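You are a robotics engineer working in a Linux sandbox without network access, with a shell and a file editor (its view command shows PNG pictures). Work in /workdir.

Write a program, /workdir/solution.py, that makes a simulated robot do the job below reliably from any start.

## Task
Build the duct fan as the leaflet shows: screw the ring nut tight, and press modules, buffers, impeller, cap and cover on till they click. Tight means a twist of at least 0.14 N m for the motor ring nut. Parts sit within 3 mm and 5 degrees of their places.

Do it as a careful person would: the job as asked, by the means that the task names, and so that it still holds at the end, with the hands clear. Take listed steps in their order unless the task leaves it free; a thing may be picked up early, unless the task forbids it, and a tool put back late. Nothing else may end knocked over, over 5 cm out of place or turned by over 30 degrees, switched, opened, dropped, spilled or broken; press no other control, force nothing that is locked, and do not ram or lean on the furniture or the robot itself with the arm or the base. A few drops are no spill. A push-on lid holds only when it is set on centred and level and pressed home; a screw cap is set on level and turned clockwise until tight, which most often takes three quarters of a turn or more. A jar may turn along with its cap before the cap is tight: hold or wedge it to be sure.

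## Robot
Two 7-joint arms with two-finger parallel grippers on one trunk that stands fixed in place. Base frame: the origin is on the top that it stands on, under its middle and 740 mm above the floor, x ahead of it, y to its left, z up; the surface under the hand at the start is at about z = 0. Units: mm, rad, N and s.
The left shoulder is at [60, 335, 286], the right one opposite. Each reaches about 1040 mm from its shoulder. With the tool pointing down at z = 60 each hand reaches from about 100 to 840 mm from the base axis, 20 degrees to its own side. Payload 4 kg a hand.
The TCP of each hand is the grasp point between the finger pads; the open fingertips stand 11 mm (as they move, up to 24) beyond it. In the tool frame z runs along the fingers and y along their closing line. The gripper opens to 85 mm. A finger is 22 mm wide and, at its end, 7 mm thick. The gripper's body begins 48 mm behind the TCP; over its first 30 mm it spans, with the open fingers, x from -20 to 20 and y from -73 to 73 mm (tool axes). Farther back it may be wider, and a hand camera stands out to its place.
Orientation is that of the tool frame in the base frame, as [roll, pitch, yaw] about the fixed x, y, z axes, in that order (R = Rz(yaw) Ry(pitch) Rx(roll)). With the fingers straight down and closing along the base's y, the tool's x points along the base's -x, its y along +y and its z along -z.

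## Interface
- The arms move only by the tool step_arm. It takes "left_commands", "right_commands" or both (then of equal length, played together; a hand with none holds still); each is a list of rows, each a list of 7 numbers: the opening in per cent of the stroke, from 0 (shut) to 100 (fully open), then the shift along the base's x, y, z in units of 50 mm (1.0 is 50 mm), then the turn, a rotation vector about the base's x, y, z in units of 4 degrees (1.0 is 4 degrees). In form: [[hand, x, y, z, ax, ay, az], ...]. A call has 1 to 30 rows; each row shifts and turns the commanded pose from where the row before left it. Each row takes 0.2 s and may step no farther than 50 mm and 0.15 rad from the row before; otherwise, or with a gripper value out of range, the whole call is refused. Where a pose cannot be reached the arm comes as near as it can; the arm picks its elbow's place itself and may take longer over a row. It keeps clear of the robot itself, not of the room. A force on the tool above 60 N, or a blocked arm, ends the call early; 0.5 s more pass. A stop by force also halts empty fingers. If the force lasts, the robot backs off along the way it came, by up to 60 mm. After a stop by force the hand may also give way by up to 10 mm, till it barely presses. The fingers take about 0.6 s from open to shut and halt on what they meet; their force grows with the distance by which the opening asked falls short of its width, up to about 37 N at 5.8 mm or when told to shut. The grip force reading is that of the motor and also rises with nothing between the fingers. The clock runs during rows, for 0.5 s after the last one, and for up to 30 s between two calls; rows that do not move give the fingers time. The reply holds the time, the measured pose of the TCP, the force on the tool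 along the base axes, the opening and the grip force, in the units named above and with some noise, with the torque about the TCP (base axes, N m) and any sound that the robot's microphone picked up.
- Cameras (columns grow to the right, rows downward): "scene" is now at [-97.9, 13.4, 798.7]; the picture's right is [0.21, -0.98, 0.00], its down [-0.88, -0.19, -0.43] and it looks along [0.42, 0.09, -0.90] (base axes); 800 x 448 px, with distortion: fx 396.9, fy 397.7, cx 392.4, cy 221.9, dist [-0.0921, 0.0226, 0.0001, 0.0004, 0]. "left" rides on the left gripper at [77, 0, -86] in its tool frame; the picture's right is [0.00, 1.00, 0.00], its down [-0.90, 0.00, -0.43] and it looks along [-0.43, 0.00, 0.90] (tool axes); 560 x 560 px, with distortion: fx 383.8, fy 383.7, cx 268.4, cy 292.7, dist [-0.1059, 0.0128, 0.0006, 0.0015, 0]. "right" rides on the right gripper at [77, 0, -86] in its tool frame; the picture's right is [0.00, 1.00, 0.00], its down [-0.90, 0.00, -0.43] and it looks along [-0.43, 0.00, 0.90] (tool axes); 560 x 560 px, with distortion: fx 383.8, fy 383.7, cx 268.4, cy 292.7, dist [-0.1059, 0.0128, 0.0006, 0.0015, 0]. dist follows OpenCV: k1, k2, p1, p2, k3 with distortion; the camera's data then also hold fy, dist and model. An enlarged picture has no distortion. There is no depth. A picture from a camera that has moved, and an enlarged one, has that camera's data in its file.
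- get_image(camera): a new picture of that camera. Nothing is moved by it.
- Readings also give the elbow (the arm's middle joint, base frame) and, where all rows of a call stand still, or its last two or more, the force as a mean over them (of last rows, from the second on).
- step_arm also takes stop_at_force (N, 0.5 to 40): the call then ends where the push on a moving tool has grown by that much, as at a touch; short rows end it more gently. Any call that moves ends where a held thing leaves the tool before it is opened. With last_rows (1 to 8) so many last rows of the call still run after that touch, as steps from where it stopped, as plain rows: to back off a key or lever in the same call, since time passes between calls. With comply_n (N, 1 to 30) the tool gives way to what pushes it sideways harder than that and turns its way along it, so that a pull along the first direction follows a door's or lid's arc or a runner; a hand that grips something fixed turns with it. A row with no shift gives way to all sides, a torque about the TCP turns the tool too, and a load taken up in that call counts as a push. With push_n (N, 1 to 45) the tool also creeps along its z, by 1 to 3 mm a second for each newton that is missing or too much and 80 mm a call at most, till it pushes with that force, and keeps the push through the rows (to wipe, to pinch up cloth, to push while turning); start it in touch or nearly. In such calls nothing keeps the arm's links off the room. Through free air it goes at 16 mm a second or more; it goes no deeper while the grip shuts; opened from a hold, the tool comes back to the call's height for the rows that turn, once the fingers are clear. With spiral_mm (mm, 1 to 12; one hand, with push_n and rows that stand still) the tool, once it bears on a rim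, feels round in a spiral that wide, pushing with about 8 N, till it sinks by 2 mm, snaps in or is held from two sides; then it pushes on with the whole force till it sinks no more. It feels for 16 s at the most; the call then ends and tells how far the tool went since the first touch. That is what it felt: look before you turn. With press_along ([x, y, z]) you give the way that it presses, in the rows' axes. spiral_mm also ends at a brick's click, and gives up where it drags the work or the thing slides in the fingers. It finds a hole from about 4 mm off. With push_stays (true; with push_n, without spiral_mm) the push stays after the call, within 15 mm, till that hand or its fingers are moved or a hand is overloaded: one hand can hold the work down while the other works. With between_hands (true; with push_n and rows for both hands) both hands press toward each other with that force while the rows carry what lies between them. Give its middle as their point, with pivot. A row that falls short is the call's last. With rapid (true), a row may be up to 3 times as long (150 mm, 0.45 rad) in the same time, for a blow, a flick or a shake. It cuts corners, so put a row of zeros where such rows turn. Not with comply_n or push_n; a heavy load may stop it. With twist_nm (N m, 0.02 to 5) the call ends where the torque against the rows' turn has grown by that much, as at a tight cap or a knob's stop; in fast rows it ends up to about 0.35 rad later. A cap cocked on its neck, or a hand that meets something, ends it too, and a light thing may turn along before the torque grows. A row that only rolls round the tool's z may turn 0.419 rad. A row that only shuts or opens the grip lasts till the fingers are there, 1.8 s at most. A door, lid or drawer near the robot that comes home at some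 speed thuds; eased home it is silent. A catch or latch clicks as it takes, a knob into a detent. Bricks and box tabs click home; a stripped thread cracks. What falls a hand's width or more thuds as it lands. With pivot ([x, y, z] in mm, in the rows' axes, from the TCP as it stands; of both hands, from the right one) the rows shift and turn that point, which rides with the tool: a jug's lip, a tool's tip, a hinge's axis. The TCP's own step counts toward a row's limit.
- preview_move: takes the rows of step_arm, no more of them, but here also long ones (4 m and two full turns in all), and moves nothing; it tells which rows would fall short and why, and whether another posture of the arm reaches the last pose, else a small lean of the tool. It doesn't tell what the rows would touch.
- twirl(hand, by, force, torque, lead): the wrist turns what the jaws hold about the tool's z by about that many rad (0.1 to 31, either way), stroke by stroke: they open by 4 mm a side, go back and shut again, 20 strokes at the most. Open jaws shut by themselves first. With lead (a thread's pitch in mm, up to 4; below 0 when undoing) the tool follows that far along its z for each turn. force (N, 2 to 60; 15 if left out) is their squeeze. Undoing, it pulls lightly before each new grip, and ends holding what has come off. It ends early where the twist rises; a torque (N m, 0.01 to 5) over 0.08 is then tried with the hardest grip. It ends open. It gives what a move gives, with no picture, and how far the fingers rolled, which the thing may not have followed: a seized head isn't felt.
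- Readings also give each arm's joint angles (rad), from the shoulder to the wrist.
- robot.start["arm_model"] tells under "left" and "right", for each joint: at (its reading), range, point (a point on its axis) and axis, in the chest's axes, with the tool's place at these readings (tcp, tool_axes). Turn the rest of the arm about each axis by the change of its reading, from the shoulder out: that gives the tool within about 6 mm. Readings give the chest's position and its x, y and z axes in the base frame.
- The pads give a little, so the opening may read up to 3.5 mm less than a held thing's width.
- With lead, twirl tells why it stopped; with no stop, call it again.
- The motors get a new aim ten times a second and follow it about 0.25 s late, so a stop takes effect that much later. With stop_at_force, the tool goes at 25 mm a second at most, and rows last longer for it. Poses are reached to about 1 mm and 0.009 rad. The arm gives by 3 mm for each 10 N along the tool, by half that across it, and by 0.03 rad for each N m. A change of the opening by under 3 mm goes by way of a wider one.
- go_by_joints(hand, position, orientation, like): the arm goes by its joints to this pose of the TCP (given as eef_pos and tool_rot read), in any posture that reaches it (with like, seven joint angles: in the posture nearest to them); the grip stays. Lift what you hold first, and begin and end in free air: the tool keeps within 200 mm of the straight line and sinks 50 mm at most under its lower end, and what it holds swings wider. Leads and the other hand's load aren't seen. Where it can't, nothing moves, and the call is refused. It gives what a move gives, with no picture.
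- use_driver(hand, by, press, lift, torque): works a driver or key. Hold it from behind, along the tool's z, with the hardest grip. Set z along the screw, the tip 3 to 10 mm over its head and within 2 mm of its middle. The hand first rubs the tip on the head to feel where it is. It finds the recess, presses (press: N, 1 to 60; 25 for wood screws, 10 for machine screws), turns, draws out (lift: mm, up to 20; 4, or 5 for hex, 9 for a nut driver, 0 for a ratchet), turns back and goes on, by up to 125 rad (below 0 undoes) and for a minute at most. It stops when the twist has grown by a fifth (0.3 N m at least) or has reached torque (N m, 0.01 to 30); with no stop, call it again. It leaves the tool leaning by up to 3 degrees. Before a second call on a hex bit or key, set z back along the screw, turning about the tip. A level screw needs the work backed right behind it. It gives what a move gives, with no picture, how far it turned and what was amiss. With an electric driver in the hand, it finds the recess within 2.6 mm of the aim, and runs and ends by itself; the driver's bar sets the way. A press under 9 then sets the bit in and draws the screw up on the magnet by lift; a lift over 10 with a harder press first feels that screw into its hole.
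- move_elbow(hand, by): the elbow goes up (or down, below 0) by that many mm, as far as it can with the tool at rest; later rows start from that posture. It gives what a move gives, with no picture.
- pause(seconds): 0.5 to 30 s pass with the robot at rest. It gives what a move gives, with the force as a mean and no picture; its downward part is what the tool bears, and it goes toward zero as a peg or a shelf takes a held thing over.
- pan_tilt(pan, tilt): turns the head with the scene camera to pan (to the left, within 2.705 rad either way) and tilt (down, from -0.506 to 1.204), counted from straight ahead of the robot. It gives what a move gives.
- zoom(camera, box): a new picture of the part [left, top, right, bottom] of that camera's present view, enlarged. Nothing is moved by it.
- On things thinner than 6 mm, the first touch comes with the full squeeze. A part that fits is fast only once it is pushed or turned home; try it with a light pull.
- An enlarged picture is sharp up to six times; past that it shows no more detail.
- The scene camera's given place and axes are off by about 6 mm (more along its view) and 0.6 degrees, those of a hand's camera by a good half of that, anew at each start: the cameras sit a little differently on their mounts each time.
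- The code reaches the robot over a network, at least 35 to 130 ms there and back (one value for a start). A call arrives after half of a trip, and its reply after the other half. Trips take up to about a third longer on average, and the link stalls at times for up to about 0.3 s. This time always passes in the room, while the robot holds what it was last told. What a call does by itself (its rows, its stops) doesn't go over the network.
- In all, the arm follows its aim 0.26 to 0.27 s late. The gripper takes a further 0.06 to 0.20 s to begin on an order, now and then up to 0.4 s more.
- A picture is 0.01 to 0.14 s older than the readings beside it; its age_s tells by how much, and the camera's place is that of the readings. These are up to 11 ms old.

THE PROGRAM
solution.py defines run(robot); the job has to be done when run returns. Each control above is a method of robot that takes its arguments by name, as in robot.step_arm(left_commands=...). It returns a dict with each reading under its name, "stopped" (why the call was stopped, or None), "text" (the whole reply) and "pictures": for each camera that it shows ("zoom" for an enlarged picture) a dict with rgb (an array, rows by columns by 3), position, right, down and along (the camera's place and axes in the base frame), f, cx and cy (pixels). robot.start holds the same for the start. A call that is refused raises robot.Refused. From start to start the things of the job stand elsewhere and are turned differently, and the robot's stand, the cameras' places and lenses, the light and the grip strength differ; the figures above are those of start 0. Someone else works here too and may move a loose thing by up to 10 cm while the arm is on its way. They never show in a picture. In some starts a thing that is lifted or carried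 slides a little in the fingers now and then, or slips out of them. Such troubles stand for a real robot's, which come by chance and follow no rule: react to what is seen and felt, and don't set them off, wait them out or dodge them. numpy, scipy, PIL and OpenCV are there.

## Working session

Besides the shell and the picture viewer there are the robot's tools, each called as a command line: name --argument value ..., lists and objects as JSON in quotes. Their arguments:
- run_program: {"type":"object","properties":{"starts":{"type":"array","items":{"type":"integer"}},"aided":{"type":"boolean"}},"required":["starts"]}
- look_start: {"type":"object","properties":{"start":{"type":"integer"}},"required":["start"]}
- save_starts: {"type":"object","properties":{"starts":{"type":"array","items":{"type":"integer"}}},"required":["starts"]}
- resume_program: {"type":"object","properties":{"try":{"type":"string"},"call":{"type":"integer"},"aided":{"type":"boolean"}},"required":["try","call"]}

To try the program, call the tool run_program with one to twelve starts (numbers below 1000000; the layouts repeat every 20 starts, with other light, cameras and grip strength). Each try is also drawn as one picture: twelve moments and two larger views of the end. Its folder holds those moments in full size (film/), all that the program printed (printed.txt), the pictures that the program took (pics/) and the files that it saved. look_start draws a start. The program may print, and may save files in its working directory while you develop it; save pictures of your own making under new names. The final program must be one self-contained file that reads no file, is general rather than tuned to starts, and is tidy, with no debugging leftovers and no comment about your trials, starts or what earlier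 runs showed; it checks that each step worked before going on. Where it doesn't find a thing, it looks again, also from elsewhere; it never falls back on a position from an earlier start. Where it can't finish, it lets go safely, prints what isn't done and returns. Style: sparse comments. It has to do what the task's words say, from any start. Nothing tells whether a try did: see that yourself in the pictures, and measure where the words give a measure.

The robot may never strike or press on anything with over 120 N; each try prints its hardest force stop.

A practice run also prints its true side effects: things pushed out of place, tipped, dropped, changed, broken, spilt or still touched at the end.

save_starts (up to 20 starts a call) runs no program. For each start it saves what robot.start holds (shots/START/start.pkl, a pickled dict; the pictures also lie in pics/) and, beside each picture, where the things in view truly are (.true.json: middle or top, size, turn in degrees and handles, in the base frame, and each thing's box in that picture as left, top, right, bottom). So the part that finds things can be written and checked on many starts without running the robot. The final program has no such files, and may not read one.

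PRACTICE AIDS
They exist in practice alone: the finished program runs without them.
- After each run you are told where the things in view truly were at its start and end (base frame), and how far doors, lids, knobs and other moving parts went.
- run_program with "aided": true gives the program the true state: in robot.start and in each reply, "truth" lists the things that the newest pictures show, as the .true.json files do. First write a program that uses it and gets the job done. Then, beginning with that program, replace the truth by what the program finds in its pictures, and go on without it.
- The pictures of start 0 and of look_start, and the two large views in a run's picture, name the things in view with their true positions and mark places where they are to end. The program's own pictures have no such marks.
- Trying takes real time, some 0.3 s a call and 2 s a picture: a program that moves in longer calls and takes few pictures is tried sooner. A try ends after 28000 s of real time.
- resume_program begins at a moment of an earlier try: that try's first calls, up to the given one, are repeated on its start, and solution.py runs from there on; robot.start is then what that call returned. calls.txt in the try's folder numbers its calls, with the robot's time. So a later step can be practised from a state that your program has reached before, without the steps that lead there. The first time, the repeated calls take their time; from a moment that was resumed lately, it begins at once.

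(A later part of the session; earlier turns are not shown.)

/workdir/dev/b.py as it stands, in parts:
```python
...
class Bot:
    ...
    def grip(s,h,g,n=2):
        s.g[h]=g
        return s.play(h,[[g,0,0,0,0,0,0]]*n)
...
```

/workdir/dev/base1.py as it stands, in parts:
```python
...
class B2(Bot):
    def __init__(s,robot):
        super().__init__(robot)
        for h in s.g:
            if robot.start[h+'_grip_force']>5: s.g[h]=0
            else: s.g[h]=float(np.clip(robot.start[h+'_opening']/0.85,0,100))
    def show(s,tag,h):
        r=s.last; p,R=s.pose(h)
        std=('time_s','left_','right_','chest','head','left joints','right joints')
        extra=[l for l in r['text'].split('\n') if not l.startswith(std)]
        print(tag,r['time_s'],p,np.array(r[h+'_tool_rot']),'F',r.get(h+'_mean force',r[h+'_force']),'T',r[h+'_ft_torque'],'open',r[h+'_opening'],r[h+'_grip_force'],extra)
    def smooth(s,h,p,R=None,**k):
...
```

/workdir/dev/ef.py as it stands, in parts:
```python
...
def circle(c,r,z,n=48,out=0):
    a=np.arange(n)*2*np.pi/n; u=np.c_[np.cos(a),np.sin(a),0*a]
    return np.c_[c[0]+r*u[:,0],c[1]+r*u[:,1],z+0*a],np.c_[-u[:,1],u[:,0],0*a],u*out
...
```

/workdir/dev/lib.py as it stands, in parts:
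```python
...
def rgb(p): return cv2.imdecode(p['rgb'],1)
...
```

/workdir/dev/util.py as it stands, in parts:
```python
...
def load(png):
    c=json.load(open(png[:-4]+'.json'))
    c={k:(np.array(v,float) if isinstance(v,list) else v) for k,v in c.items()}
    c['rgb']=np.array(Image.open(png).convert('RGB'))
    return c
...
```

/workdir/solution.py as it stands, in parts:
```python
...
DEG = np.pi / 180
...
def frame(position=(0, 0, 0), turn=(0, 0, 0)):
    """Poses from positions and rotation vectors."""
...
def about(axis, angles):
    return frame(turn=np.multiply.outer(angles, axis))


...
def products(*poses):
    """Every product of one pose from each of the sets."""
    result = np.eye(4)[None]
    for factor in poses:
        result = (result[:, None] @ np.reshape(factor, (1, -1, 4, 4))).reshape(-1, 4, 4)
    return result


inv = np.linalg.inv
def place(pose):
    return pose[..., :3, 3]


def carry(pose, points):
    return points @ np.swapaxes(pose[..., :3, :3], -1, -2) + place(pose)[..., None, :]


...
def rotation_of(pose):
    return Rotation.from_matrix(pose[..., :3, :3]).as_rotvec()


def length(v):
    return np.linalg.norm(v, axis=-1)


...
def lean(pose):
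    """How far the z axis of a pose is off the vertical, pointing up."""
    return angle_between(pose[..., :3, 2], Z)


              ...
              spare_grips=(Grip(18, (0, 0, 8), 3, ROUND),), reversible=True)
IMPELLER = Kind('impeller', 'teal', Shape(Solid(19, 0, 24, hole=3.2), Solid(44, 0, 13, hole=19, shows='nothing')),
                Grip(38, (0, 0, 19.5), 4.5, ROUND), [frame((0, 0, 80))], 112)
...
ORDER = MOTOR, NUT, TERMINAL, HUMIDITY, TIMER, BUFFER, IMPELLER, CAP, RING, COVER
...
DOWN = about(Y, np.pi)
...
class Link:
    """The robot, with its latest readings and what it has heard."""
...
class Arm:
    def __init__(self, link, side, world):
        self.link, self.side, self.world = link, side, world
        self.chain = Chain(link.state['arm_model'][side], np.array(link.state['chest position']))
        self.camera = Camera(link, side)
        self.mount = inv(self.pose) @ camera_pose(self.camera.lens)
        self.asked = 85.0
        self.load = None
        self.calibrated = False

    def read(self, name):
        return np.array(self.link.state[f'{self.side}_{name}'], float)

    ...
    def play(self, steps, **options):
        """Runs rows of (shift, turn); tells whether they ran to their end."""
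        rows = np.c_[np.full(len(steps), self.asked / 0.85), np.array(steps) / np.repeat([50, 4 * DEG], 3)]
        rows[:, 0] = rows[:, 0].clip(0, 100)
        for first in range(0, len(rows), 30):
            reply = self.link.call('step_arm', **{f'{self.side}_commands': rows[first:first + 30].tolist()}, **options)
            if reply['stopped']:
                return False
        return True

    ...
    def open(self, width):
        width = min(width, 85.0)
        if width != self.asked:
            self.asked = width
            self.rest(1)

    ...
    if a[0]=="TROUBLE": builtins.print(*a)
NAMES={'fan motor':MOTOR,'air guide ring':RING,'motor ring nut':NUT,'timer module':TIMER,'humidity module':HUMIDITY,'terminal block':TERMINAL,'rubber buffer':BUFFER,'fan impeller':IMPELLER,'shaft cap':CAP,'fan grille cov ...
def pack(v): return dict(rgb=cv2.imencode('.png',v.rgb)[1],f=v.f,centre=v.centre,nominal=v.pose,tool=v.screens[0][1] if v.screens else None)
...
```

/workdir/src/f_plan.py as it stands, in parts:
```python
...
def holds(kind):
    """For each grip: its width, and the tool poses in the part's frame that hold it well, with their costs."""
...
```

```bash
cd /workdir; cat src/e_world.py
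```

```text
# ---------------------------------------------------------------- the workplace

@dataclass(eq=False)
class Part:
    """Its pose is in the base frame while it lies loose, the tool's while it is held, the housing's once fitted."""
    kind: Kind
    pose: np.ndarray

    @property
    def middle(self):
        return carry(self.pose, self.kind.shape.middle)[0]


class World:
    """What is known of where things are, and the ways of finding out."""

    def __init__(self, link):
        self.link = link
        self.bench = self.housing = None
        self.loose, self.fitted = [], []
        self.last_seen = None
        self.head = Camera(link, 'scene')
        self.arms = [Arm(link, side, self) for side in ('left', 'right')]

    def other(self, arm):
        return self.arms[arm is self.arms[0]]

    def home(self, arm):
        """A resting pose out of the cameras' and the other arm's way, with the upper arm upright."""
        shoulder = arm.chain.shoulder * [1, 1, 0]
        aside = np.sign(shoulder[1]) * 420 + place(self.bench)[1]
        way = unit(np.array([330, aside, 0]) - shoulder)
        return frame(shoulder + 320 * way + 390 * Z, Z * (np.arctan2(way[1], way[0]) + np.pi)) @ DOWN

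    @property
    def pan(self):
        return about(Z, self.link.state['head pan, tilt'][0])

    def tall(self, arm):
        """What the links of the arm could meet."""
        other = self.other(arm)
        tool = place(other.pose)
        columns = Shape(Solid(50, 0, 760, at=other.chain.shoulder[:2]), Solid(50, 0, 340, at=arm.chain.shoulder[:2]),
                        Solid(100, tool[2] - 30, 760, at=tool[:2]))
        return [(columns, np.eye(4)), (POLE, self.pan), (WALLS, self.bench), (LEAFLET, self.bench)]

    def assembly(self, housing):
        return [(HOUSING, housing)] + [(part.kind.shape, housing @ part.pose) for part in self.fitted]

    def scenery(self, without=()):
        """What stands on the table."""
        loose = [(part.kind.shape, part.pose) for part in self.loose if part not in without]
        return [(POLE_FOOT, self.pan), (CRADLE, self.bench), *self.assembly(self.housing), *loose]

    def obstacles(self, arm, without=()):
        return self.tall(arm) + [(BENCH, self.bench)] + self.scenery(without)

    def free_seats(self, kind):
        taken = [place(part.pose) for part in self.fitted if part.kind is kind]
        return [seat for seat in kind.seats if all(length(place(seat) - spot) > 5 for spot in taken)]

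    def missing(self, kind):
        return len(self.free_seats(kind)) - sum(part.kind is kind for part in self.loose)

    def lose(self, arm):
        self.last_seen, arm.load = place(arm.pose), None

    def turn_head(self, pan):
        """Gives the pose of the head's camera."""
        self.link.call('pan_tilt', pan=pan, tilt=1.15)
        return camera_pose(self.link.call('get_image', camera='scene')['pictures']['scene'])

    def call_on(self, arm, spot):
        """Takes the other arm, and the head's bracket if it is near the spot, out of the way."""
        self.other(arm).park()
        bearing = np.arctan2(spot[1], spot[0])
        pan = bearing - np.sign(bearing if abs(bearing) > 0.3 else -arm.chain.shoulder[1]) * np.pi / 2
        if length(spot[:2]) < 190 and abs(pan - self.link.state['head pan, tilt'][0]) > 0.3:
            arm.park()
            self.link.call('pan_tilt', pan=pan, tilt=1.15)

    def find_housing(self):
        for pan in 0.0, 0.4, -0.4:
            eye = self.turn_head(pan)
            rough = find_housing(self.head.zoom(eye, ball(330 * X, 450)))
            view = self.head.zoom(eye, ball(place(rough) + PLATE_TOP * Z, 135))
            found = search(HOUSING, products(rough, about(Z, np.array([-1.5, 0, 1.5]) * DEG)), [view], 12, 2, LEVEL, 1)[0]
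            if found.support > 0.35:
                self.bench = self.housing = level_with(view, found.pose)
                return eye
        raise Trouble('the housing is not found')

    def calibrate(self, arm):
        """Measures the hand camera's mount, and the housing as this arm has it."""
        plate = place(self.housing) + PLATE_TOP * Z
        self.call_on(arm, plate)
        views, sightings = [], []
        for distance, slant in 2 * [(420, (0, 0.3)), (330, (0.3, 0.6)), (400, (0.4, 0.7)), (330, (0, 0.6))]:
            views.append(arm.view(plate, 110, views, distance, 1.2, slant))
            found = sight_housing(views[-1], self.housing)
            if found.support > 0.45:
                sightings.append((views[-1], found.pose))
            if len(sightings) == 4:
                arm.camera.correction, arm.housing = calibrate(sightings, self.housing)
                return
        raise Trouble('the housing is not seen clearly')

    def prepare(self):
        eye = self.find_housing()
        for arm in self.arms:
            self.calibrate(arm)
        centre = np.mean([place(arm.housing) for arm in self.arms], axis=0) * [1, 1, 0]
        self.head.correction = inv(eye) @ frame(centre - place(self.bench)) @ eye
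        self.bench = self.housing = frame(centre, rotation_of(self.arms[0].housing @ self.arms[1].housing) / 2)
        self.survey(ORDER)

    def screens(self):
        return self.scenery() + [(LEAFLET, self.bench)] + self.arms[0].body() + self.arms[1].body()

    def collect(self, views, doubted):
        """Adds the missing parts that the views show, and gives the map of what they leave unseen."""
        for view in views:
            view.screens = self.screens()
        survey = Survey(views, self.bench)
        unseen = survey.source < 0
        for kind in IMPELLER, TERMINAL, HUMIDITY, TIMER, CAP, COVER, RING, NUT, MOTOR, BUFFER:
            for _ in range(self.missing(kind)):
                pose = survey.find(kind, [part.middle for part in doubted if part.kind is kind])
                if pose is None:
                    break
                self.loose.append(Part(kind, pose))
                survey.strike_out(kind.shape, pose)
        return survey.grid, unseen | (survey.source < 0)

    def survey(self, wanted, doubted=()):
        """Finds the loose parts anew from the head; the hands look where it cannot till the wanted ones are there."""
        for arm in self.arms:
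            arm.park()
        eye = self.turn_head(0.0)
        far, aside = place(self.bench)[:2] + [350, 0]
        tiles = [np.array([(x, aside + left + y, 0) for x in span for y in (-230, 230)])
                 for span in ((-40, 310), (270, far)) for left in (-440, 0, 440)]
        self.loose = []
        grid, unseen = self.collect([self.head.zoom(eye, tile) for tile in tiles], doubted)
        likely = np.exp(-(length(grid - place(self.bench)) / 420) ** 2) * (grid[..., 0] > 20)
        if self.last_seen is not None:
            likely += 2 * np.exp(-(length((grid - self.last_seen)[..., :2]) / 150) ** 2)
        solid = [(LEAFLET, self.bench), *self.scenery(), self.arms[0].body()[0], self.arms[1].body()[0]]
        likely *= np.where(unseen, 1, 0.05) * (clearance(solid, grid, 5.0) > 4)
        likely *= length((grid - place(self.bench))[..., :2]) > 86
        for _ in range(16):
            if not any(map(self.missing, wanted)):
                return
            spot = grid.reshape(-1, 3)[np.argmax(cv2.GaussianBlur(likely, (0, 0), 15) * (likely > 0))]
            likely *= np.where(length(grid - spot) < 40, 0.2, 1)
            try:
                view = self.with_nearer_arm(spot, lambda arm: (arm.view(spot, 45, (), 330), arm.zoom(ball(spot, 200)))[1])
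            except Blocked:
                continue
            likely *= np.where(self.collect([view], doubted)[1], 1, 0.02)

    def with_nearer_arm(self, spot, action):
        def awkwardness(arm):
            far = length((spot - arm.chain.shoulder)[:2])
            return abs(far - 380) + 3 * max(150 - far, 0)

        first, second = sorted(self.arms, key=awkwardness)
        try:
            self.call_on(first, spot)
            return action(first)
        except Blocked:
            self.call_on(second, spot)
            return action(second)

    def inspect(self, part, arm):
        """Measures the part's pose from close by; tells whether it is there."""
        kind, views, radius = part.kind, [], part.kind.shape.radius + 18
        pose = part.pose
        for slant in (0, 0.6), (0, 0.6), (0.6, 1.0), (0.6, 1.0):
            middle = carry(pose, kind.shape.middle)[0]
            views.append(arm.view(middle, min(radius, 125), views, slant=slant))
            views[-1].screens += self.scenery([part])
            if len(views) % 2:
                continue
            under = np.r_[middle[:2], carry(pose, kind.shape.corners)[:, 2].min()]
            found = recognise(kind, under, views, 18, 0.6)[0]
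            self.dbg = found, views  # DEV
            if found.support < 0.25:
                return False
            pose = found.pose
            if found.support > 0.48 and (lean(pose) < 25 * DEG or kind.reversible):
                break
        if found.support > 0.38:
            part.pose = self.settled(kind, pose)
        return found.support > 0.38

    def settled(self, kind, pose):
        """The pose, right way up if it may be, and exactly flat on the floor if it is nearly so."""
        shape = kind.shape
        if kind.reversible and lean(pose) > np.pi / 2:
            pose = pose @ turned_over(shape)
        if not kind.folds and lean(pose) > 3 * DEG:
            pose = pose @ about(Z, angle_about(pose[:3, 2], pose[:3, 1], np.cross(Z, pose[:3, 2])))
        faces = np.vstack([pose[:3, :3].T, -pose[:3, :3].T])
        up = faces[np.argmax(faces[:, 2])]
        middle = carry(pose, shape.middle)[0]
        under = np.r_[middle[:2], floor_at(self.bench, middle[None])]
        flat = resting(shape, inv(pointing((0, 0, 0), up)) @ pose, under)
        near = angle_between(up, Z) < 3 * DEG and length(carry(flat, shape.middle)[0] - middle) < 3.5
        return flat if near else pose

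    def measure_housing(self, arm):
        """Refits the housing in a picture from where the hand is; tells whether that worked."""
        view = arm.zoom_on(HOUSING, arm.housing, 3)
        view.screens += self.assembly(arm.housing)[1:]
        if arm.load:
            view.screens.append((arm.load.kind.shape, arm.pose @ arm.load.pose))
        found = search(HOUSING, arm.housing[None], [view], 3, 1, np.array([2, 2, 2, 0.001, 0.001, 0.01]), 0.4)[0]
        self.dbg = found, [view]  # DEV
        if found.support > 0.4 and found.evidence > 15:
            arm.housing = found.pose
            self.housing = frame(place(found.pose) * [1, 1, 0], rotation_of(found.pose) * Z)
            return True
        return False

    def remeasure(self):
        for arm in self.arms:
            self.call_on(arm, place(self.housing))
            arm.view(place(self.housing) + PLATE_TOP * Z, 60, (), 240, slant=(0, 0.2))
            self.measure_housing(arm)
```

```bash
cd /workdir; cat src/f_plan.py src/g_job.py
```

```text
# ---------------------------------------------------------------- choosing how to hold and where to put

PLAY = 8  # the fingers open by this much more than a part's width to leave it
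STEEPEST = 68 * DEG


@dataclass
class Grasp:
    arm: Arm
    pose: np.ndarray
    held: np.ndarray
    width: float
    opening: float
    cost: float


@lru_cache(None)
def holds(kind):
    """For each grip: its width, and the tool poses in the part's frame that hold it well, with their costs."""
    result = []
    tilts = np.r_[0, np.outer([8, 16, 24, 32, 45, 60, 75, 90, 105, 120, 135, 150, 165], [-1, 1]).ravel(), 180]
    for grip in kind.grip, *kind.spare_grips:
        end = tip(grip.width)
        slides = np.array([(aside, 0, deeper) for deeper in (0, -2, -4, -6, 2) for aside in (0, -3, 3, -6, 6)])
        poses = products(frame(grip.centre), about(Y, tilts * DEG), DOWN, frame(slides + (grip.depth - end) * Z))
        pads = np.array([[(x, side * (grip.width / 2 - 0.7), end - z) for x in range(-10, 11, 2) for z in range(1, 26, 2)]
                         for side in (-1, 1)])
        touch = np.min([(kind.shape.distance(carry(poses, pad)) < 0.2).sum(1) for pad in pads], axis=0)
        cost = 2 * np.maximum(1 - touch / touch[0], 0) + np.tile(0.08 * length(slides), len(tilts))
        good = (touch > 0.4 * touch[0]) & (gap(hand(grip.width + PLAY), poses, [(kind.shape, np.eye(4))]) > 1.5)
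        cost += 0.5 * (grip is not kind.grip)
        result.append((grip.width, products(grip.turns, poses[good]), np.tile(cost[good], len(grip.turns))))
    return result


def rests(kind, tools, width):
    """How a part may be set down by tools that hold it: upright, on either side, upside down; with their costs."""
    closing = unit(tools[:, :3, 1] * [1, 1, 0])
    turns = frame(turn=np.array([0, 0.5, -0.5, 1])[:, None, None] * np.pi * closing)
    lying = resting(kind.shape, turns, np.zeros(3))
    leans = lean(lying @ tools @ DOWN)
    possible = (leans < STEEPEST) & (carry(lying @ tools, hand(width).corners)[..., 2].min(-1) > 1.4)
    side = 8 if kind.may_lie else np.inf
    return lying, np.where(possible, np.array([0, side, side, 30])[:, None] + 1.5 * leans ** 2, np.inf)


def aligned(kind, held, width):
    """Whether the hand holds the part from straight above, as fitting it needs."""
    return (width == kind.grip.width) & (lean(held @ DOWN) < 5 * DEG)


def crowding(room, least):
    return np.where(room > least, 0.25 * np.maximum(least + 9 - room, 0), np.inf)


def lift_for(poses, points, height=CLUTTER + 15):
    return np.maximum(height - carry(poses, points)[..., 2].min(-1), 30)


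def seatings(arm, kind, held):
    """The part's possible poses in the housing, the tool poses for them, and their costs."""
    targets = products(arm.world.free_seats(kind), spins(kind.folds if kind.keyed else 24))
    poses = arm.housing @ targets @ inv(held)
    angles, cost = arm.assess(poses)
    cost += arm.assess(raised(poses, 75))[1] + 0.2 * arm.effort(angles)
    inward = (place(arm.housing) - place(poses)) * [1, 1, 0]
    cost -= dot(poses[:, :3, 0], inward) / 100
    things = arm.world.assembly(arm.housing) + arm.world.tall(arm)
    room = np.minimum(*(gap(hand(kind.grip.width + more), poses, things) for more in (0, PLAY)))
    return targets, poses, cost + crowding(room, -0.3) / 2


def best_grasp(world, part, avoid):
    """The grasp that leads to fitting the part soonest. `avoid` holds the tool poses of failed ones."""
    kind, best = part.kind, None
    ways_up = [part.pose]
    if kind.reversible and lean(part.pose) > 70 * DEG:
        ways_up.append(part.pose @ turned_over(kind.shape))
    for way_up, (width, tools, quality) in product(ways_up, holds(kind)):
        poses = way_up @ tools
        easy = (lean(poses @ DOWN) < STEEPEST) & (abs(poses[:, 2, 1]) < 0.5)
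        easy[easy] = clearance([(BENCH, world.bench)], carry(poses[easy], fingers(width).corners)).min(1) > 1.2
        if not easy.any():
            continue
        poses, held, base = poses[easy], inv(tools[easy]), quality[easy]
        base += 1.5 * lean(poses @ DOWN) ** 2 + 4 * abs(poses[:, 2, 1])
        relay = 6 + rests(kind, tools[easy], width)[1][:3 if lean(way_up) > 2 else 1].min(0)
        for failed in avoid:
            base += 3 * np.exp(-(length(rotation_of(poses @ inv(failed))) / 0.5) ** 2)
        for arm in world.arms:
            angles, cost = arm.assess(poses)
            lifts = lift_for(poses, fingers(width).corners) + kind.shape.radius / 2
            cost += base + arm.assess(raised(poses, lifts))[1] + 0.3 * arm.effort(angles)
            cost += abs(length((part.middle - arm.chain.shoulder)[:2]) - 420) / 300
            direct = aligned(kind, held, width)
            fitting = {index: seatings(arm, kind, held[index])[2].min() for index in np.flatnonzero(direct)[:1]}
            cost += np.where(direct, np.minimum(relay, sum(fitting.values()) / 3), relay)
            order = np.argsort(cost)
            for batch in np.array_split(order, 1 + len(order) // 60):
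                if not cost[batch[0]] < (best.cost if best else np.inf):
                    break
                for opening, penalty in (min(max(width + 16, 22), 85), 0), (width + PLAY, 1):
                    things = world.tall(arm) + world.scenery([part])
                    room = np.min([gap(hand(opening), raised(poses[batch], up), things) for up in (0, 25, 60)], axis=0)
                    own = gap(hand(opening), poses[batch], [(kind.shape, part.pose)]) > 1
                    total = np.where(own, cost[batch] + crowding(room, 1.5) + penalty, np.inf)
                    index = batch[total.argmin()]
                    if total.min() < (best.cost if best else np.inf):
                        best = Grasp(arm, poses[index], held[index], width, opening, total.min())
    if best is None:
        raise Trouble(f'there is no way to take hold of the {kind.name}')
    return best


def resting_places(arm):
    """Tool poses that set the load down on a free, flat spot, and their costs."""
    world, kind, held = arm.world, arm.load.kind, arm.load.pose
    lying, posture_cost = (a[:, 0] for a in rests(kind, inv(held)[None], arm.opening))
    if np.isinf(posture_cost).all():
        posture_cost = lean(lying @ inv(held) @ DOWN)
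    x, y = np.meshgrid(np.arange(100, 600, 25), place(world.bench)[1] + np.arange(-550, 551, 25))
    spots = np.c_[x.ravel(), y.ravel(), 0 * x.ravel()].astype(float)
    size = length(kind.shape.corners[:, :2]).max() if posture_cost.argmin() in (0, 3) else kind.shape.radius
    spots = spots[abs(outside(BOARD.size, *(carry(inv(world.bench), spots)[:, :2] - BOARD.at).T)) > size + 6]
    spots[:, 2] = floor_at(world.bench, spots)
    things = world.tall(arm) + world.scenery()
    room = clearance(things, spots + 8 * Z, size + 70) - size
    reach = length((spots - arm.chain.shoulder)[:, :2])
    spot_cost = np.where(room > 8, (70 - room) / 12, np.inf) + ((reach - 430) / 130) ** 2
    spot_cost += length(spots - place(arm.pose)) / 300 + 3 * (length(spots) < 230)
    best = np.argsort(spot_cost)[:20]
    poses = products(frame(spots[best]), spins(12), lying[posture_cost.argmin()] @ inv(held))
    angles, cost = arm.assess(poses)
    cost += np.repeat(spot_cost[best], 12) + arm.assess(raised(poses, 110))[1] + 0.3 * arm.effort(angles)
    return poses, cost + crowding(gap(hand(arm.opening + PLAY), poses, things), 8)


# ---------------------------------------------------------------- the job

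IN_FINGERS = np.array([2, 0.1, 0.25, 0.002, 0.01, 0.004])
SLID = np.array([10, 0.5, 10, 0.02, 0.5, 0.05])
TWIST = 0.28  # N m, twice what counts as tight


class Job:
    def __init__(self, robot):
        self.link = Link(robot)
        self.world = World(self.link)

    def locate(self, kind):
        """A loose part of the kind, measured from close by."""
        world, doubted = self.world, []
        for _ in range(5):
            known = [part for part in world.loose if part.kind is kind]
            if known:
                part = known[-1]
                if world.with_nearer_arm(part.middle, lambda arm: world.inspect(part, arm)):
                    return part
                world.last_seen = part.middle
                doubted.append(part)
            world.survey([kind], doubted[1:])
        raise Trouble(f'the {kind.name} is not found')

    def take(self, part, grasp):
        world, arm, shape = self.world, grasp.arm, part.kind.shape
        world.call_on(arm, part.middle)
        arm.open(grasp.opening)
        tips = fingers(grasp.opening).corners
        arm.travel(raised(grasp.pose, lift_for(grasp.pose, tips)))
        close_by = lift_for(grasp.pose, tips, carry(part.pose, shape.corners)[:, 2].max() + 6)
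        if not arm.feel(raised(grasp.pose, close_by), 5):
            raise Trouble('something is in the way')
        view = arm.zoom_on(shape, part.pose, 8)
        view.screens += world.scenery([part])
        found = fit(shape, part.pose, [view], np.geomspace(3, 0.8, 8), np.array([3, 3, 0.1, 0.002, 0.002, 0.05]))
        self.dbg = found, [view]  # DEV
        if found.support < 0.3:
            raise Trouble(f'the {part.kind.name} is no longer where it was')
        goal = found.pose @ inv(part.pose) @ grasp.pose
        part.pose = found.pose
        arm.settle(raised(goal, close_by))
        if not arm.feel(goal, 4) and length(arm.way_to(goal)[:3]) > 2.5:
            raise Trouble('the fingers met something on their way down')
        held = frame(place(inv(arm.pose) @ goal) * [1, 0, 1]) @ grasp.held
        arm.open(0)
        if not grasp.width - 3 < arm.read('opening') < grasp.width + 4:
            arm.open(grasp.opening)
            raise Trouble(f'the fingers did not close on the {part.kind.name}')
        world.loose.remove(part)
        arm.load = Part(part.kind, held)
        arm.rise()
        self.measure_load(arm)

    def measure_load(self, arm):
        """Measures how the part sits in the fingers, where it may have slid."""
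        load, shape, tool = arm.load, arm.load.kind.shape, arm.pose
        view = arm.zoom_on(shape, tool @ load.pose, 10)
        found = fit(shape, tool @ load.pose, [view], np.geomspace(2, 0.6, 7), IN_FINGERS, tool)
        if found.support < 0.55:
            pads = tool @ frame((tip(arm.opening) - 6) * Z)
            starts = products(pads, frame(np.outer([0, -4, 4, 8], Z)), about(Y, np.arange(-36, 37, 6) * DEG),
                              inv(pads) @ tool @ load.pose)
            slid = search(shape, starts, [view], 10, 5, SLID, axes=tool)[0]
            if slid.evidence > found.evidence + 5 + 0.15 * abs(found.evidence):
                found = slid
        self.dbg = found, [view]  # DEV
        if found.support < 0.3:
            raise Trouble(f'the {load.kind.name} is not seen in the fingers')
        load.pose = inv(tool) @ found.pose

    def release(self, arm):
        """Lets go, and gives the part as it then lies."""
        part = Part(arm.load.kind, arm.pose @ arm.load.pose)
        arm.load = None
        self.world.loose.append(part)
        arm.open(arm.opening + PLAY)
        return part

    def put_aside(self, arm):
        arm.rise()
        poses, cost = resting_places(arm)
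        goal = poses[arm.first_way(raised(poses, lift_for(poses, arm.outline())), cost)]
        arm.feel(raised(goal, 8), 4)
        arm.feel(raised(goal, -8), 2.5, 1.5)
        self.release(arm)
        arm.rise()

    def aim(self, arm):
        """Brings the load to just above its seat, and gives its pose there in the housing."""
        kind = arm.load.kind
        targets, poses, cost = seatings(arm, kind, arm.load.pose)
        seat_height = place(targets)[0, 2]
        target = targets[arm.first_way(raised(poses, max(kind.entry + 15, 128) - seat_height), cost)]

        def above(height):
            return raised(arm.housing @ target @ inv(arm.load.pose), kind.entry + height - seat_height)

        for height in 14, 3:
            self.measure_load(arm)
            self.world.measure_housing(arm)
            if not aligned(kind, arm.load.pose, kind.grip.width) or np.isinf(seatings(arm, kind, arm.load.pose)[2]).all():
                raise Trouble(f'the {kind.name} has slid in the fingers')
            arm.settle(raised(above(0), place(arm.pose)[2] - place(above(0))[2]))
            if not arm.feel(above(height), 4):
                raise Trouble('something is in the way over the seat')
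        arm.settle(above(3))
        return target

    def insert(self, arm):
        kind = arm.load.kind
        target = self.aim(arm)

        def left():
            return place(arm.pose @ arm.load.pose)[2] - place(arm.housing @ target)[2]

        clicks = self.link.clicks
        arm.feel(raised(arm.pose, -left() - 3), 4, 1.5)
        rest = 5 if kind is NUT else 0
        if left() > rest + 3 and self.link.clicks == clicks:
            arm.rest(6, push_n=10, spiral_mm=3)
        if left() > rest + 3 and self.link.clicks == clicks:
            raise Trouble(f'the {kind.name} does not go in')
        if kind is NUT:
            self.screw(arm, target)
        elif not kind.clicks:
            arm.rest(6, push_n=5)
        for force in 10, 15, 20:
            if kind.clicks and self.link.clicks == clicks:
                arm.rest(8, push_n=force)
        part = self.release(arm)
        if kind.clicks and self.link.clicks == clicks:
            self.press(arm, part)
        arm.rise(max(kind.shape.corners[:, 2].max() + place(target)[2] + 20, CLUTTER + 15))
        self.check_fit(arm, part, target, self.link.clicks > clicks)

    def press(self, arm, part):
        """Presses a part home with the fingertips."""
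        clicks, top = self.link.clicks, carry(part.pose, part.kind.shape.corners)[:, 2].max()
        arm.rise(top + 12)
        arm.open(9)
        arm.feel(raised(arm.pose, -30), 4, 2)
        for force in 20, 30, 40:
            if self.link.clicks == clicks:
                arm.rest(8, push_n=force)

    def screw(self, arm, target):
        """Turns the nut down, stroke by stroke, till it twice resists with the full twist."""
        centre = place(arm.housing @ target)
        grip_height = place(arm.pose)[2]
        turned, stops = 0.0, 0
        load, arm.load = arm.load, None
        for _ in range(14):
            roll = arm.read('joint angles')[6]
            step = 0.3 if turned < 12 and not stops else 0.1
            count = int(min(roll + 2.0, 4.0 if step > 0.2 else 3.0) / step)
            through = count < 1 or arm.play([(0, 0, 0, 0, 0, -step)] * count, twist_nm=TWIST)
            rolled = roll - arm.read('joint angles')[6]
            turned += rolled
            stops = 0 if through else stops + 1 if rolled < 0.6 else 1
            self.dbg2 = turned, stops  # DEV
            if stops == 2:
                break
            arm.open(NUT.grip.width + 10)
            if through:
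                back = 2.0 - arm.read('joint angles')[6]
                arm.play([(0, 0, 0, 0, 0, back / 10)] * 10)
            height = grip_height - min(turned * 1.5 / (2 * np.pi), 5)
            heading = angle_about(Z, Y, arm.pose[:3, 1])
            arm.settle(frame((*centre[:2], height), Z * heading) @ DOWN)
            arm.open(0)
        arm.load = load
        load.pose = frame(place(load.pose) * Z) @ DOWN
        if stops < 2:
            raise Trouble('the ring nut does not get tight')

    def check_fit(self, arm, part, target, clicked):
        """Counts the part as fitted if it is seen in its place."""
        world, kind = self.world, part.kind
        world.loose.remove(part)
        fitted = Part(kind, target)
        world.fitted.append(fitted)
        world.measure_housing(arm)
        seat = arm.housing @ target
        view = arm.zoom_on(kind.shape, seat, 8)
        view.screens += world.assembly(arm.housing)[:-1]
        yaws = spins(1) if kind.keyed or not kind.folds else spins(6, 2 * np.pi / kind.folds)
        found = search(kind.shape, seat @ yaws, [view], 4, 2, np.array([0.3, 0.3, 4, 0.02, 0.02, 0.3]))[0]
        self.dbg = found, [view]  # DEV
        self.dbg3 = place(inv(seat) @ found.pose), lean(inv(seat) @ found.pose)  # DEV
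        in_place = found.support > 0.3 and length(place(found.pose) - place(seat)) < 2.5 and lean(found.pose) < 4 * DEG
        if not (clicked or in_place and not kind.clicks):
            world.fitted.remove(fitted)
            world.loose.append(part)
            raise Trouble(f'the {kind.name} is not home')

    def recover(self):
        """Leaves both hands empty and in free air."""
        for arm in self.world.arms:
            if arm.load:
                self.put_aside(arm)
            arm.rise()

    def fit_one(self, kind):
        failed = []
        for _ in range(10):
            try:
                self.recover()
                part = self.locate(kind)
                if kind is COVER:
                    self.world.remeasure()
                grasp = best_grasp(self.world, part, failed)
                failed.append(grasp.pose)
                self.take(part, grasp)
                if aligned(kind, grasp.arm.load.pose, grasp.width):
                    self.insert(grasp.arm)
                    return
            except Trouble as trouble:
                print(f'{kind.name}: {trouble}')
        raise Trouble(f'the {kind.name} could not be fitted')


def run(robot):
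    job = Job(robot)
    world = job.world
    try:
        world.prepare()
        for kind in ORDER:
            while world.free_seats(kind):
                job.fit_one(kind)
    except Trouble as trouble:
        print(f'Stopped: {trouble}.')
    for arm in world.arms:
        arm.park()
    undone = [kind.name for kind in ORDER if world.free_seats(kind)]
    print('Not fitted: ' + ', '.join(undone) if undone else 'The fan is built.')
```

```bash
cd /workdir; cat dev/lib.py; cat dev/last.sh; cat dev/mont.py; cat dev/fake.py; ls shots | head -30; ls start0/pics
```

```text
import sys,glob,pickle,time,json,os
import numpy as np, cv2
from PIL import Image
np.set_printoptions(precision=2,suppress=True,linewidth=170)
src=''.join(open(f).read() for f in sorted(glob.glob('/workdir/src/[a-z]_*.py')))
open('/tmp/fan.py','w').write(src) if not os.path.exists('/tmp/fan.py') or open('/tmp/fan.py').read()!=src else 0
sys.path.insert(0,'/tmp')
import fan
from fan import *
def rgb(p): return cv2.imdecode(p['rgb'],1)
def unpack(p,corr=np.eye(4),width=85.):
    v=View(rgb(p),p['nominal']@corr,p['f'],p['centre'])
    if p.get('tool') is not None: v.screens=[(fingers(width),p['tool'])]
    return v
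def sheet(ims,cols,size=280,out='/workdir/pics/m1.png',labels=None):
    h=int(round(size*ims[0].shape[0]/ims[0].shape[1]))
    ims=[cv2.resize(i if i.ndim==3 else np.dstack([i]*3),(size,h),interpolation=cv2.INTER_AREA) for i in ims]
    for i,l in zip(ims,labels or []): cv2.putText(i,str(l),(2,12),0,0.42,(255,255,0),1,cv2.LINE_AA)
    while len(ims)%cols: ims.append(ims[0]*0)
    Image.fromarray(np.vstack([np.hstack(ims[i:i+cols]) for i in range(0,len(ims),cols)])).save(out)
def data(n): return pickle.load(open(sorted(glob.glob(f'/workdir/runs/*_start{n}/data.pkl'))[-1],'rb'))
KINDS={k.name:k for k in ORDER}

def draw(v):
    im=v.rgb.copy()
    for p,w in zip(*getattr(v,'dbg',([],[]))[:2]): cv2.circle(im,(int(p[0]*16),int(p[1]*16)),32,(255-int(255*w),int(255*w),0),-1,cv2.LINE_AA,4)
    return im
def housing_of(d): return frame((*[t for t in d['truth'] if t['name']=='fan housing'][0]['centre'][:2],0))
#!/bin/bash
ls -d /workdir/runs/* | tail -${1:-1} | head -1
import sys,glob
from PIL import Image,ImageDraw
def mont(files,out,cols=4,size=480):
    ims=[Image.open(f).convert('RGB') for f in files]
    w=size;h=int(size*max(i.height/i.width for i in ims))
    W=Image.new('RGB',(cols*w,((len(ims)+cols-1)//cols)*h))
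    for k,(i,f) in enumerate(zip(ims,files)):
        i=i.resize((w,int(w*i.height/i.width)),Image.LANCZOS)
        ImageDraw.Draw(i).text((3,3),f.split('/')[-1],fill=(255,255,0))
        W.paste(i,((k%cols)*w,(k//cols)*h))
    W.save(out)
if __name__=='__main__':
    mont(sys.argv[4:],sys.argv[1],int(sys.argv[2]),int(sys.argv[3]))
"""kinematic stand-in for dry runs"""
import pickle, json, glob, numpy as np
from scipy.spatial.transform import Rotation
class Fake:
    class Refused(Exception): pass
    def __init__(s,n):
        s.start=pickle.load(open(f'/workdir/shots/{n}/start.pkl','rb')); t=json.load(open(glob.glob(f'/workdir/shots/{n}/pics/*scene.true.json')[0]))
        s.start['truth']=t if isinstance(t,list) else t['things']; s.st=dict(s.start); s.n=0
    def pan_tilt(s,pan,tilt): s.st['head pan, tilt']=[pan,tilt]; return s.st
    def get_image(s,camera): return s.st
    def zoom(s,camera,box): return dict(s.st,pictures={'zoom':s.start['pictures'][camera]})
    def go_by_joints(s,hand,position,orientation,like):
        s.st['time_s']+=round(1+1.5*abs(np.subtract(like,s.st[hand+'_joint angles'])).max(),1); s.n+=1
        s.st.update({hand+'_eef_pos':position,hand+'_tool_rot':orientation,hand+'_joint angles':np.round(like,2)}); return s.st
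0
1
10
11
12
13
14
15
16
17
18
19
2
3
4
5
6
7
8
9
000_left.json
000_left.png
000_right.json
000_right.png
000_scene.json
000_scene.png
```

```bash
cd /workdir; python3 - <<'E'
import re
p='src/f_plan.py'; s=open(p).read()
s=s.replace("""        poses = products(frame(grip.centre), about(Y, tilts * DEG), DOWN, frame(slides + (grip.depth - end) * Z))
        pads""","""        poses = products(grip.turns[0], frame(grip.centre), about(Y, tilts * DEG), DOWN,
                         frame(slides + (grip.depth - end) * Z))
        pads""")
s=s.replace("""        result.append((grip.width, products(grip.turns, poses[good]), np.tile(cost[good], len(grip.turns))))""",
"""        turns = grip.turns @ inv(grip.turns[0])
        result.append((grip.width, products(turns, poses[good]), np.tile(cost[good], len(turns))))""")
open(p,'w').write(s)
E
cat > dev/tail.py <<'E'


# ======================================================================== DEV TAIL
import time as _time, traceback as _tb, pickle as _pickle, os as _os
np.set_printoptions(precision=2, suppress=True, linewidth=200)
_LOG = open('log.txt', 'w')
_S = dict(n=0, link=None, pic=0, truth={}, t0=_time.process_time(), job=None)
_NAMES = {'motor': 'fan motor', 'ring nut': 'motor ring nut', 'impeller': 'fan impeller', 'cover': 'fan grille cover'}
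KEEP = True


def _log(*a):
    t = _S['link'].state['time_s'] if _S['link'] else 0
    print(f"[{_S['n']:4d} t={t:6.1f} cpu={_time.process_time() - _S['t0']:5.0f}]", *a, file=_LOG, flush=True)


def _draw(v):
    im = v.rgb.copy()
    for p, w in zip(*getattr(v, 'dbg', ([], []))[:2]):
        cv2.circle(im, (int(p[0] * 16), int(p[1] * 16)), 24, (255 - int(255 * w), int(255 * w), 0), -1, cv2.LINE_AA, 4)
    return im


def _save(tag, views, extra=None):
    _S['pic'] += 1
    name = f"d{_S['pic']:03d}_{tag.replace(' ', '_')}"
    cv2.imwrite(name + '.jpg', np.hstack([_draw(v) for v in views])[..., ::-1], [cv2.IMWRITE_JPEG_QUALITY, 80])
    if KEEP:
        _S.setdefault('kept', {})[name] = dict(extra=extra, truth=_S['truth'].get('all'), views=[
            dict(rgb=cv2.imencode('.jpg', v.rgb, [cv2.IMWRITE_JPEG_QUALITY, 95])[1], pose=v.pose, f=v.f, centre=v.centre,
                 screens=[([tuple(s.__dict__.values()) for s in sh.solids], p) for sh, p in v.screens]) for v in views])
    return name


def _truth(kind, pose):
    name = _NAMES.get(kind.name, kind.name)
    mid = carry(pose, kind.shape.middle)[0]
    c = [t for t in _S['truth'].get('all') or [] if t['name'].startswith(name) and 'centre' in t]
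    if not c:
        return f'mid {mid} lean {lean(pose) / DEG:.0f} (no truth)'
    t = min(c, key=lambda t: length(np.array(t['centre']) - mid))
    return f"mid {mid} lean {lean(pose) / DEG:.1f} err {mid - t['centre']} true tilt {t.get('tilt')}"


_call0 = Link.call


def _call(self, name, **a):
    _S['link'] = self
    _S['n'] += 1
    short = {k: v for k, v in a.items() if not k.endswith('commands') and k not in ('like', 'orientation')}
    side = a.get('hand') or next((k[:-9] for k in a if k.endswith('commands')), None)
    if name == 'step_arm':
        rows = np.array(a[side + '_commands'])
        short['rows'] = f"{len(rows)} open {rows[-1, 0] * .85:.0f} d {rows[:, 1:4].sum(0) * 50} r {rows[:, 4:].sum(0) * 4}"
    if 'position' in short:
        short['position'] = str(np.round(short['position']))
    try:
        r = _call0(self, name, **a)
    except Trouble as e:
        _log('   REFUSED', name, short, e)
        raise
    if r.get('truth'):
        _S['truth']['all'] = r['truth']
    notes = [l for l in r['text'].splitlines() if not l.startswith(('left_', 'right_', 'time_s', 'chest', 'head'))]
    if side:
        _log('   ', name, side, short, '-> pos', np.array(r[side + '_eef_pos']), 'F', np.array(r[side + '_force']), 'Tz', r[side + '_ft_torque'][2],
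             'open', r[side + '_opening'], 'q7', r[side + '_joint angles'][6], 'STOP ' + str(r['stopped']) if r['stopped'] else '', ' | '.join(notes)[:300])
    else:
        _log('   ', name, short)
    return r


Link.call = _call


def _wrap(cls, name, after=None, before=None):
    f = getattr(cls, name)

    def g(self, *a, **k):
        _log(name.upper(), before(self, *a) if before else '')
        self.dbg = None
        try:
            r = f(self, *a, **k)
        except Trouble as e:
            _log(name, 'TROUBLE', e)
            if after and getattr(self, 'dbg', None):
                try:
                    after(self, None, *a)
                except Exception:
                    pass
            raise
        if after:
            after(self, r, *a)
        return r
    setattr(cls, name, g)


def _fit(self, tag, extra=None):
    found, views = self.dbg
    return f"sup {found.support:.2f} ev {found.evidence:.0f} {_save(tag, views, (found.pose, extra))}"


_wrap(World, 'find_housing', lambda s, r: _log('housing', place(s.housing)))
_wrap(World, 'calibrate', lambda s, r, arm: _log('calibrated', arm.side, place(arm.housing), rotation_of(arm.housing) / DEG, place(arm.camera.correction), rotation_of(arm.camera.correction) / DEG))
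_wrap(World, 'survey', lambda s, r, *a: [_log('  loose', p.kind.name, _truth(p.kind, p.pose)) for p in s.loose], lambda s, w, *a: [k.name for k in w])
_wrap(World, 'inspect', lambda s, r, part, arm: _log('= inspected', r, arm.side, part.kind.name, _fit(s, 'inspect ' + part.kind.name), _truth(part.kind, part.pose)), lambda s, p, arm: p.kind.name)
_wrap(World, 'measure_housing', lambda s, r, arm: _log('= housing', r, arm.side, _fit(s, 'housing'), place(s.dbg[0].pose), rotation_of(s.dbg[0].pose) / DEG, [t['centre'] for t in _S['truth'].get('all') or [] if t['name'] == 'fan housing']))
_wrap(Job, 'take', None, lambda s, part, g: f'{part.kind.name} {g.arm.side} cost {g.cost:.1f} width {g.width} opening {g.opening} tool lean {lean(g.pose @ DOWN) / DEG:.0f} held lean {lean(g.held @ DOWN) / DEG:.0f} {place(g.held)}')
_wrap(Job, 'measure_load', lambda s, r, arm: _log('= load', arm.load.kind.name, _fit(s, 'load ' + arm.load.kind.name, arm.pose), 'in tool', place(arm.load.pose), rotation_of(arm.load.pose @ DOWN) / DEG, _truth(arm.load.kind, arm.pose @ arm.load.pose)))
_wrap(Job, 'check_fit', lambda s, r, arm, part, target, clicked: _log('= check', part.kind.name, 'clicked', clicked, _fit(s, 'check ' + part.kind.name), s.dbg3[0], f'{s.dbg3[1] / DEG:.1f}', _truth(part.kind, s.dbg[0].pose)))
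for _n in 'put_aside', 'aim', 'insert', 'press', 'screw':
    _wrap(Job, _n)
_wrap(Job, 'fit_one', None, lambda s, kind: '=' * 30 + ' ' + kind.name)
_wrap(Arm, 'park', None, lambda s: s.side) if 0 else 0
_best0 = best_grasp


def best_grasp(*a, **k):
    t = _time.process_time()
    r = _best0(*a, **k)
    _log(f'best_grasp {_time.process_time() - t:.1f} s')
    return r


_print0 = print


def print(*a, **k):
    if 'file' not in k:
        _log('PRINT', *a)
    _print0(*a, **k)


_run0 = run


def run(robot):
    try:
        _run0(robot)
    except Exception:
        _log(_tb.format_exc())
        _print0(_tb.format_exc()[-700:])
    finally:
        if KEEP:
            _pickle.dump(_S.get('kept'), open('kept.pkl', 'wb'))
    _print0(f"calls {_S['n']} pics {_S['pic']} cpu {_time.process_time() - _S['t0']:.0f}")
E
cat > dev/build.sh <<'E'
#!/bin/bash
cd /workdir
if [ "$1" = final ]; then cat src/[a-z]_*.py | grep -v '# DEV$' > solution.py; else cat src/[a-z]_*.py dev/tail.py > solution.py; fi
python3 -m pyflakes solution.py 2>/dev/null | head; python3 -c "import ast;ast.parse(open('solution.py').read())"
E
chmod +x dev/build.sh; dev/build.sh; export OMP_NUM_THREADS=1; cd dev; timeout 200 python3 -c "
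from lib import *
for k in ORDER:
    t=time.time(); h=holds(k); print(k.name,[(w,len(p)) for w,p,c in h], round(time.time()-t,2))
"
```

```text
motor [(6, 8280), (44, 16608)] 0.37
ring nut [(54.5, 14520)] 0.08
terminal block [(18, 1392), (18, 1400), (40, 1364)] 0.28
humidity module [(18, 1392), (18, 1400), (32, 1364)] 0.14
timer module [(18, 1392), (18, 1400), (48, 1364)] 0.14
rubber buffer [(18, 15048)] 0.04
impeller [(39.5, 2232)] 0.07
shaft cap [(24, 13248)] 0.05
air guide ring [(3.5, 3840)] 0.04
cover [(44, 4512)] 0.05
```

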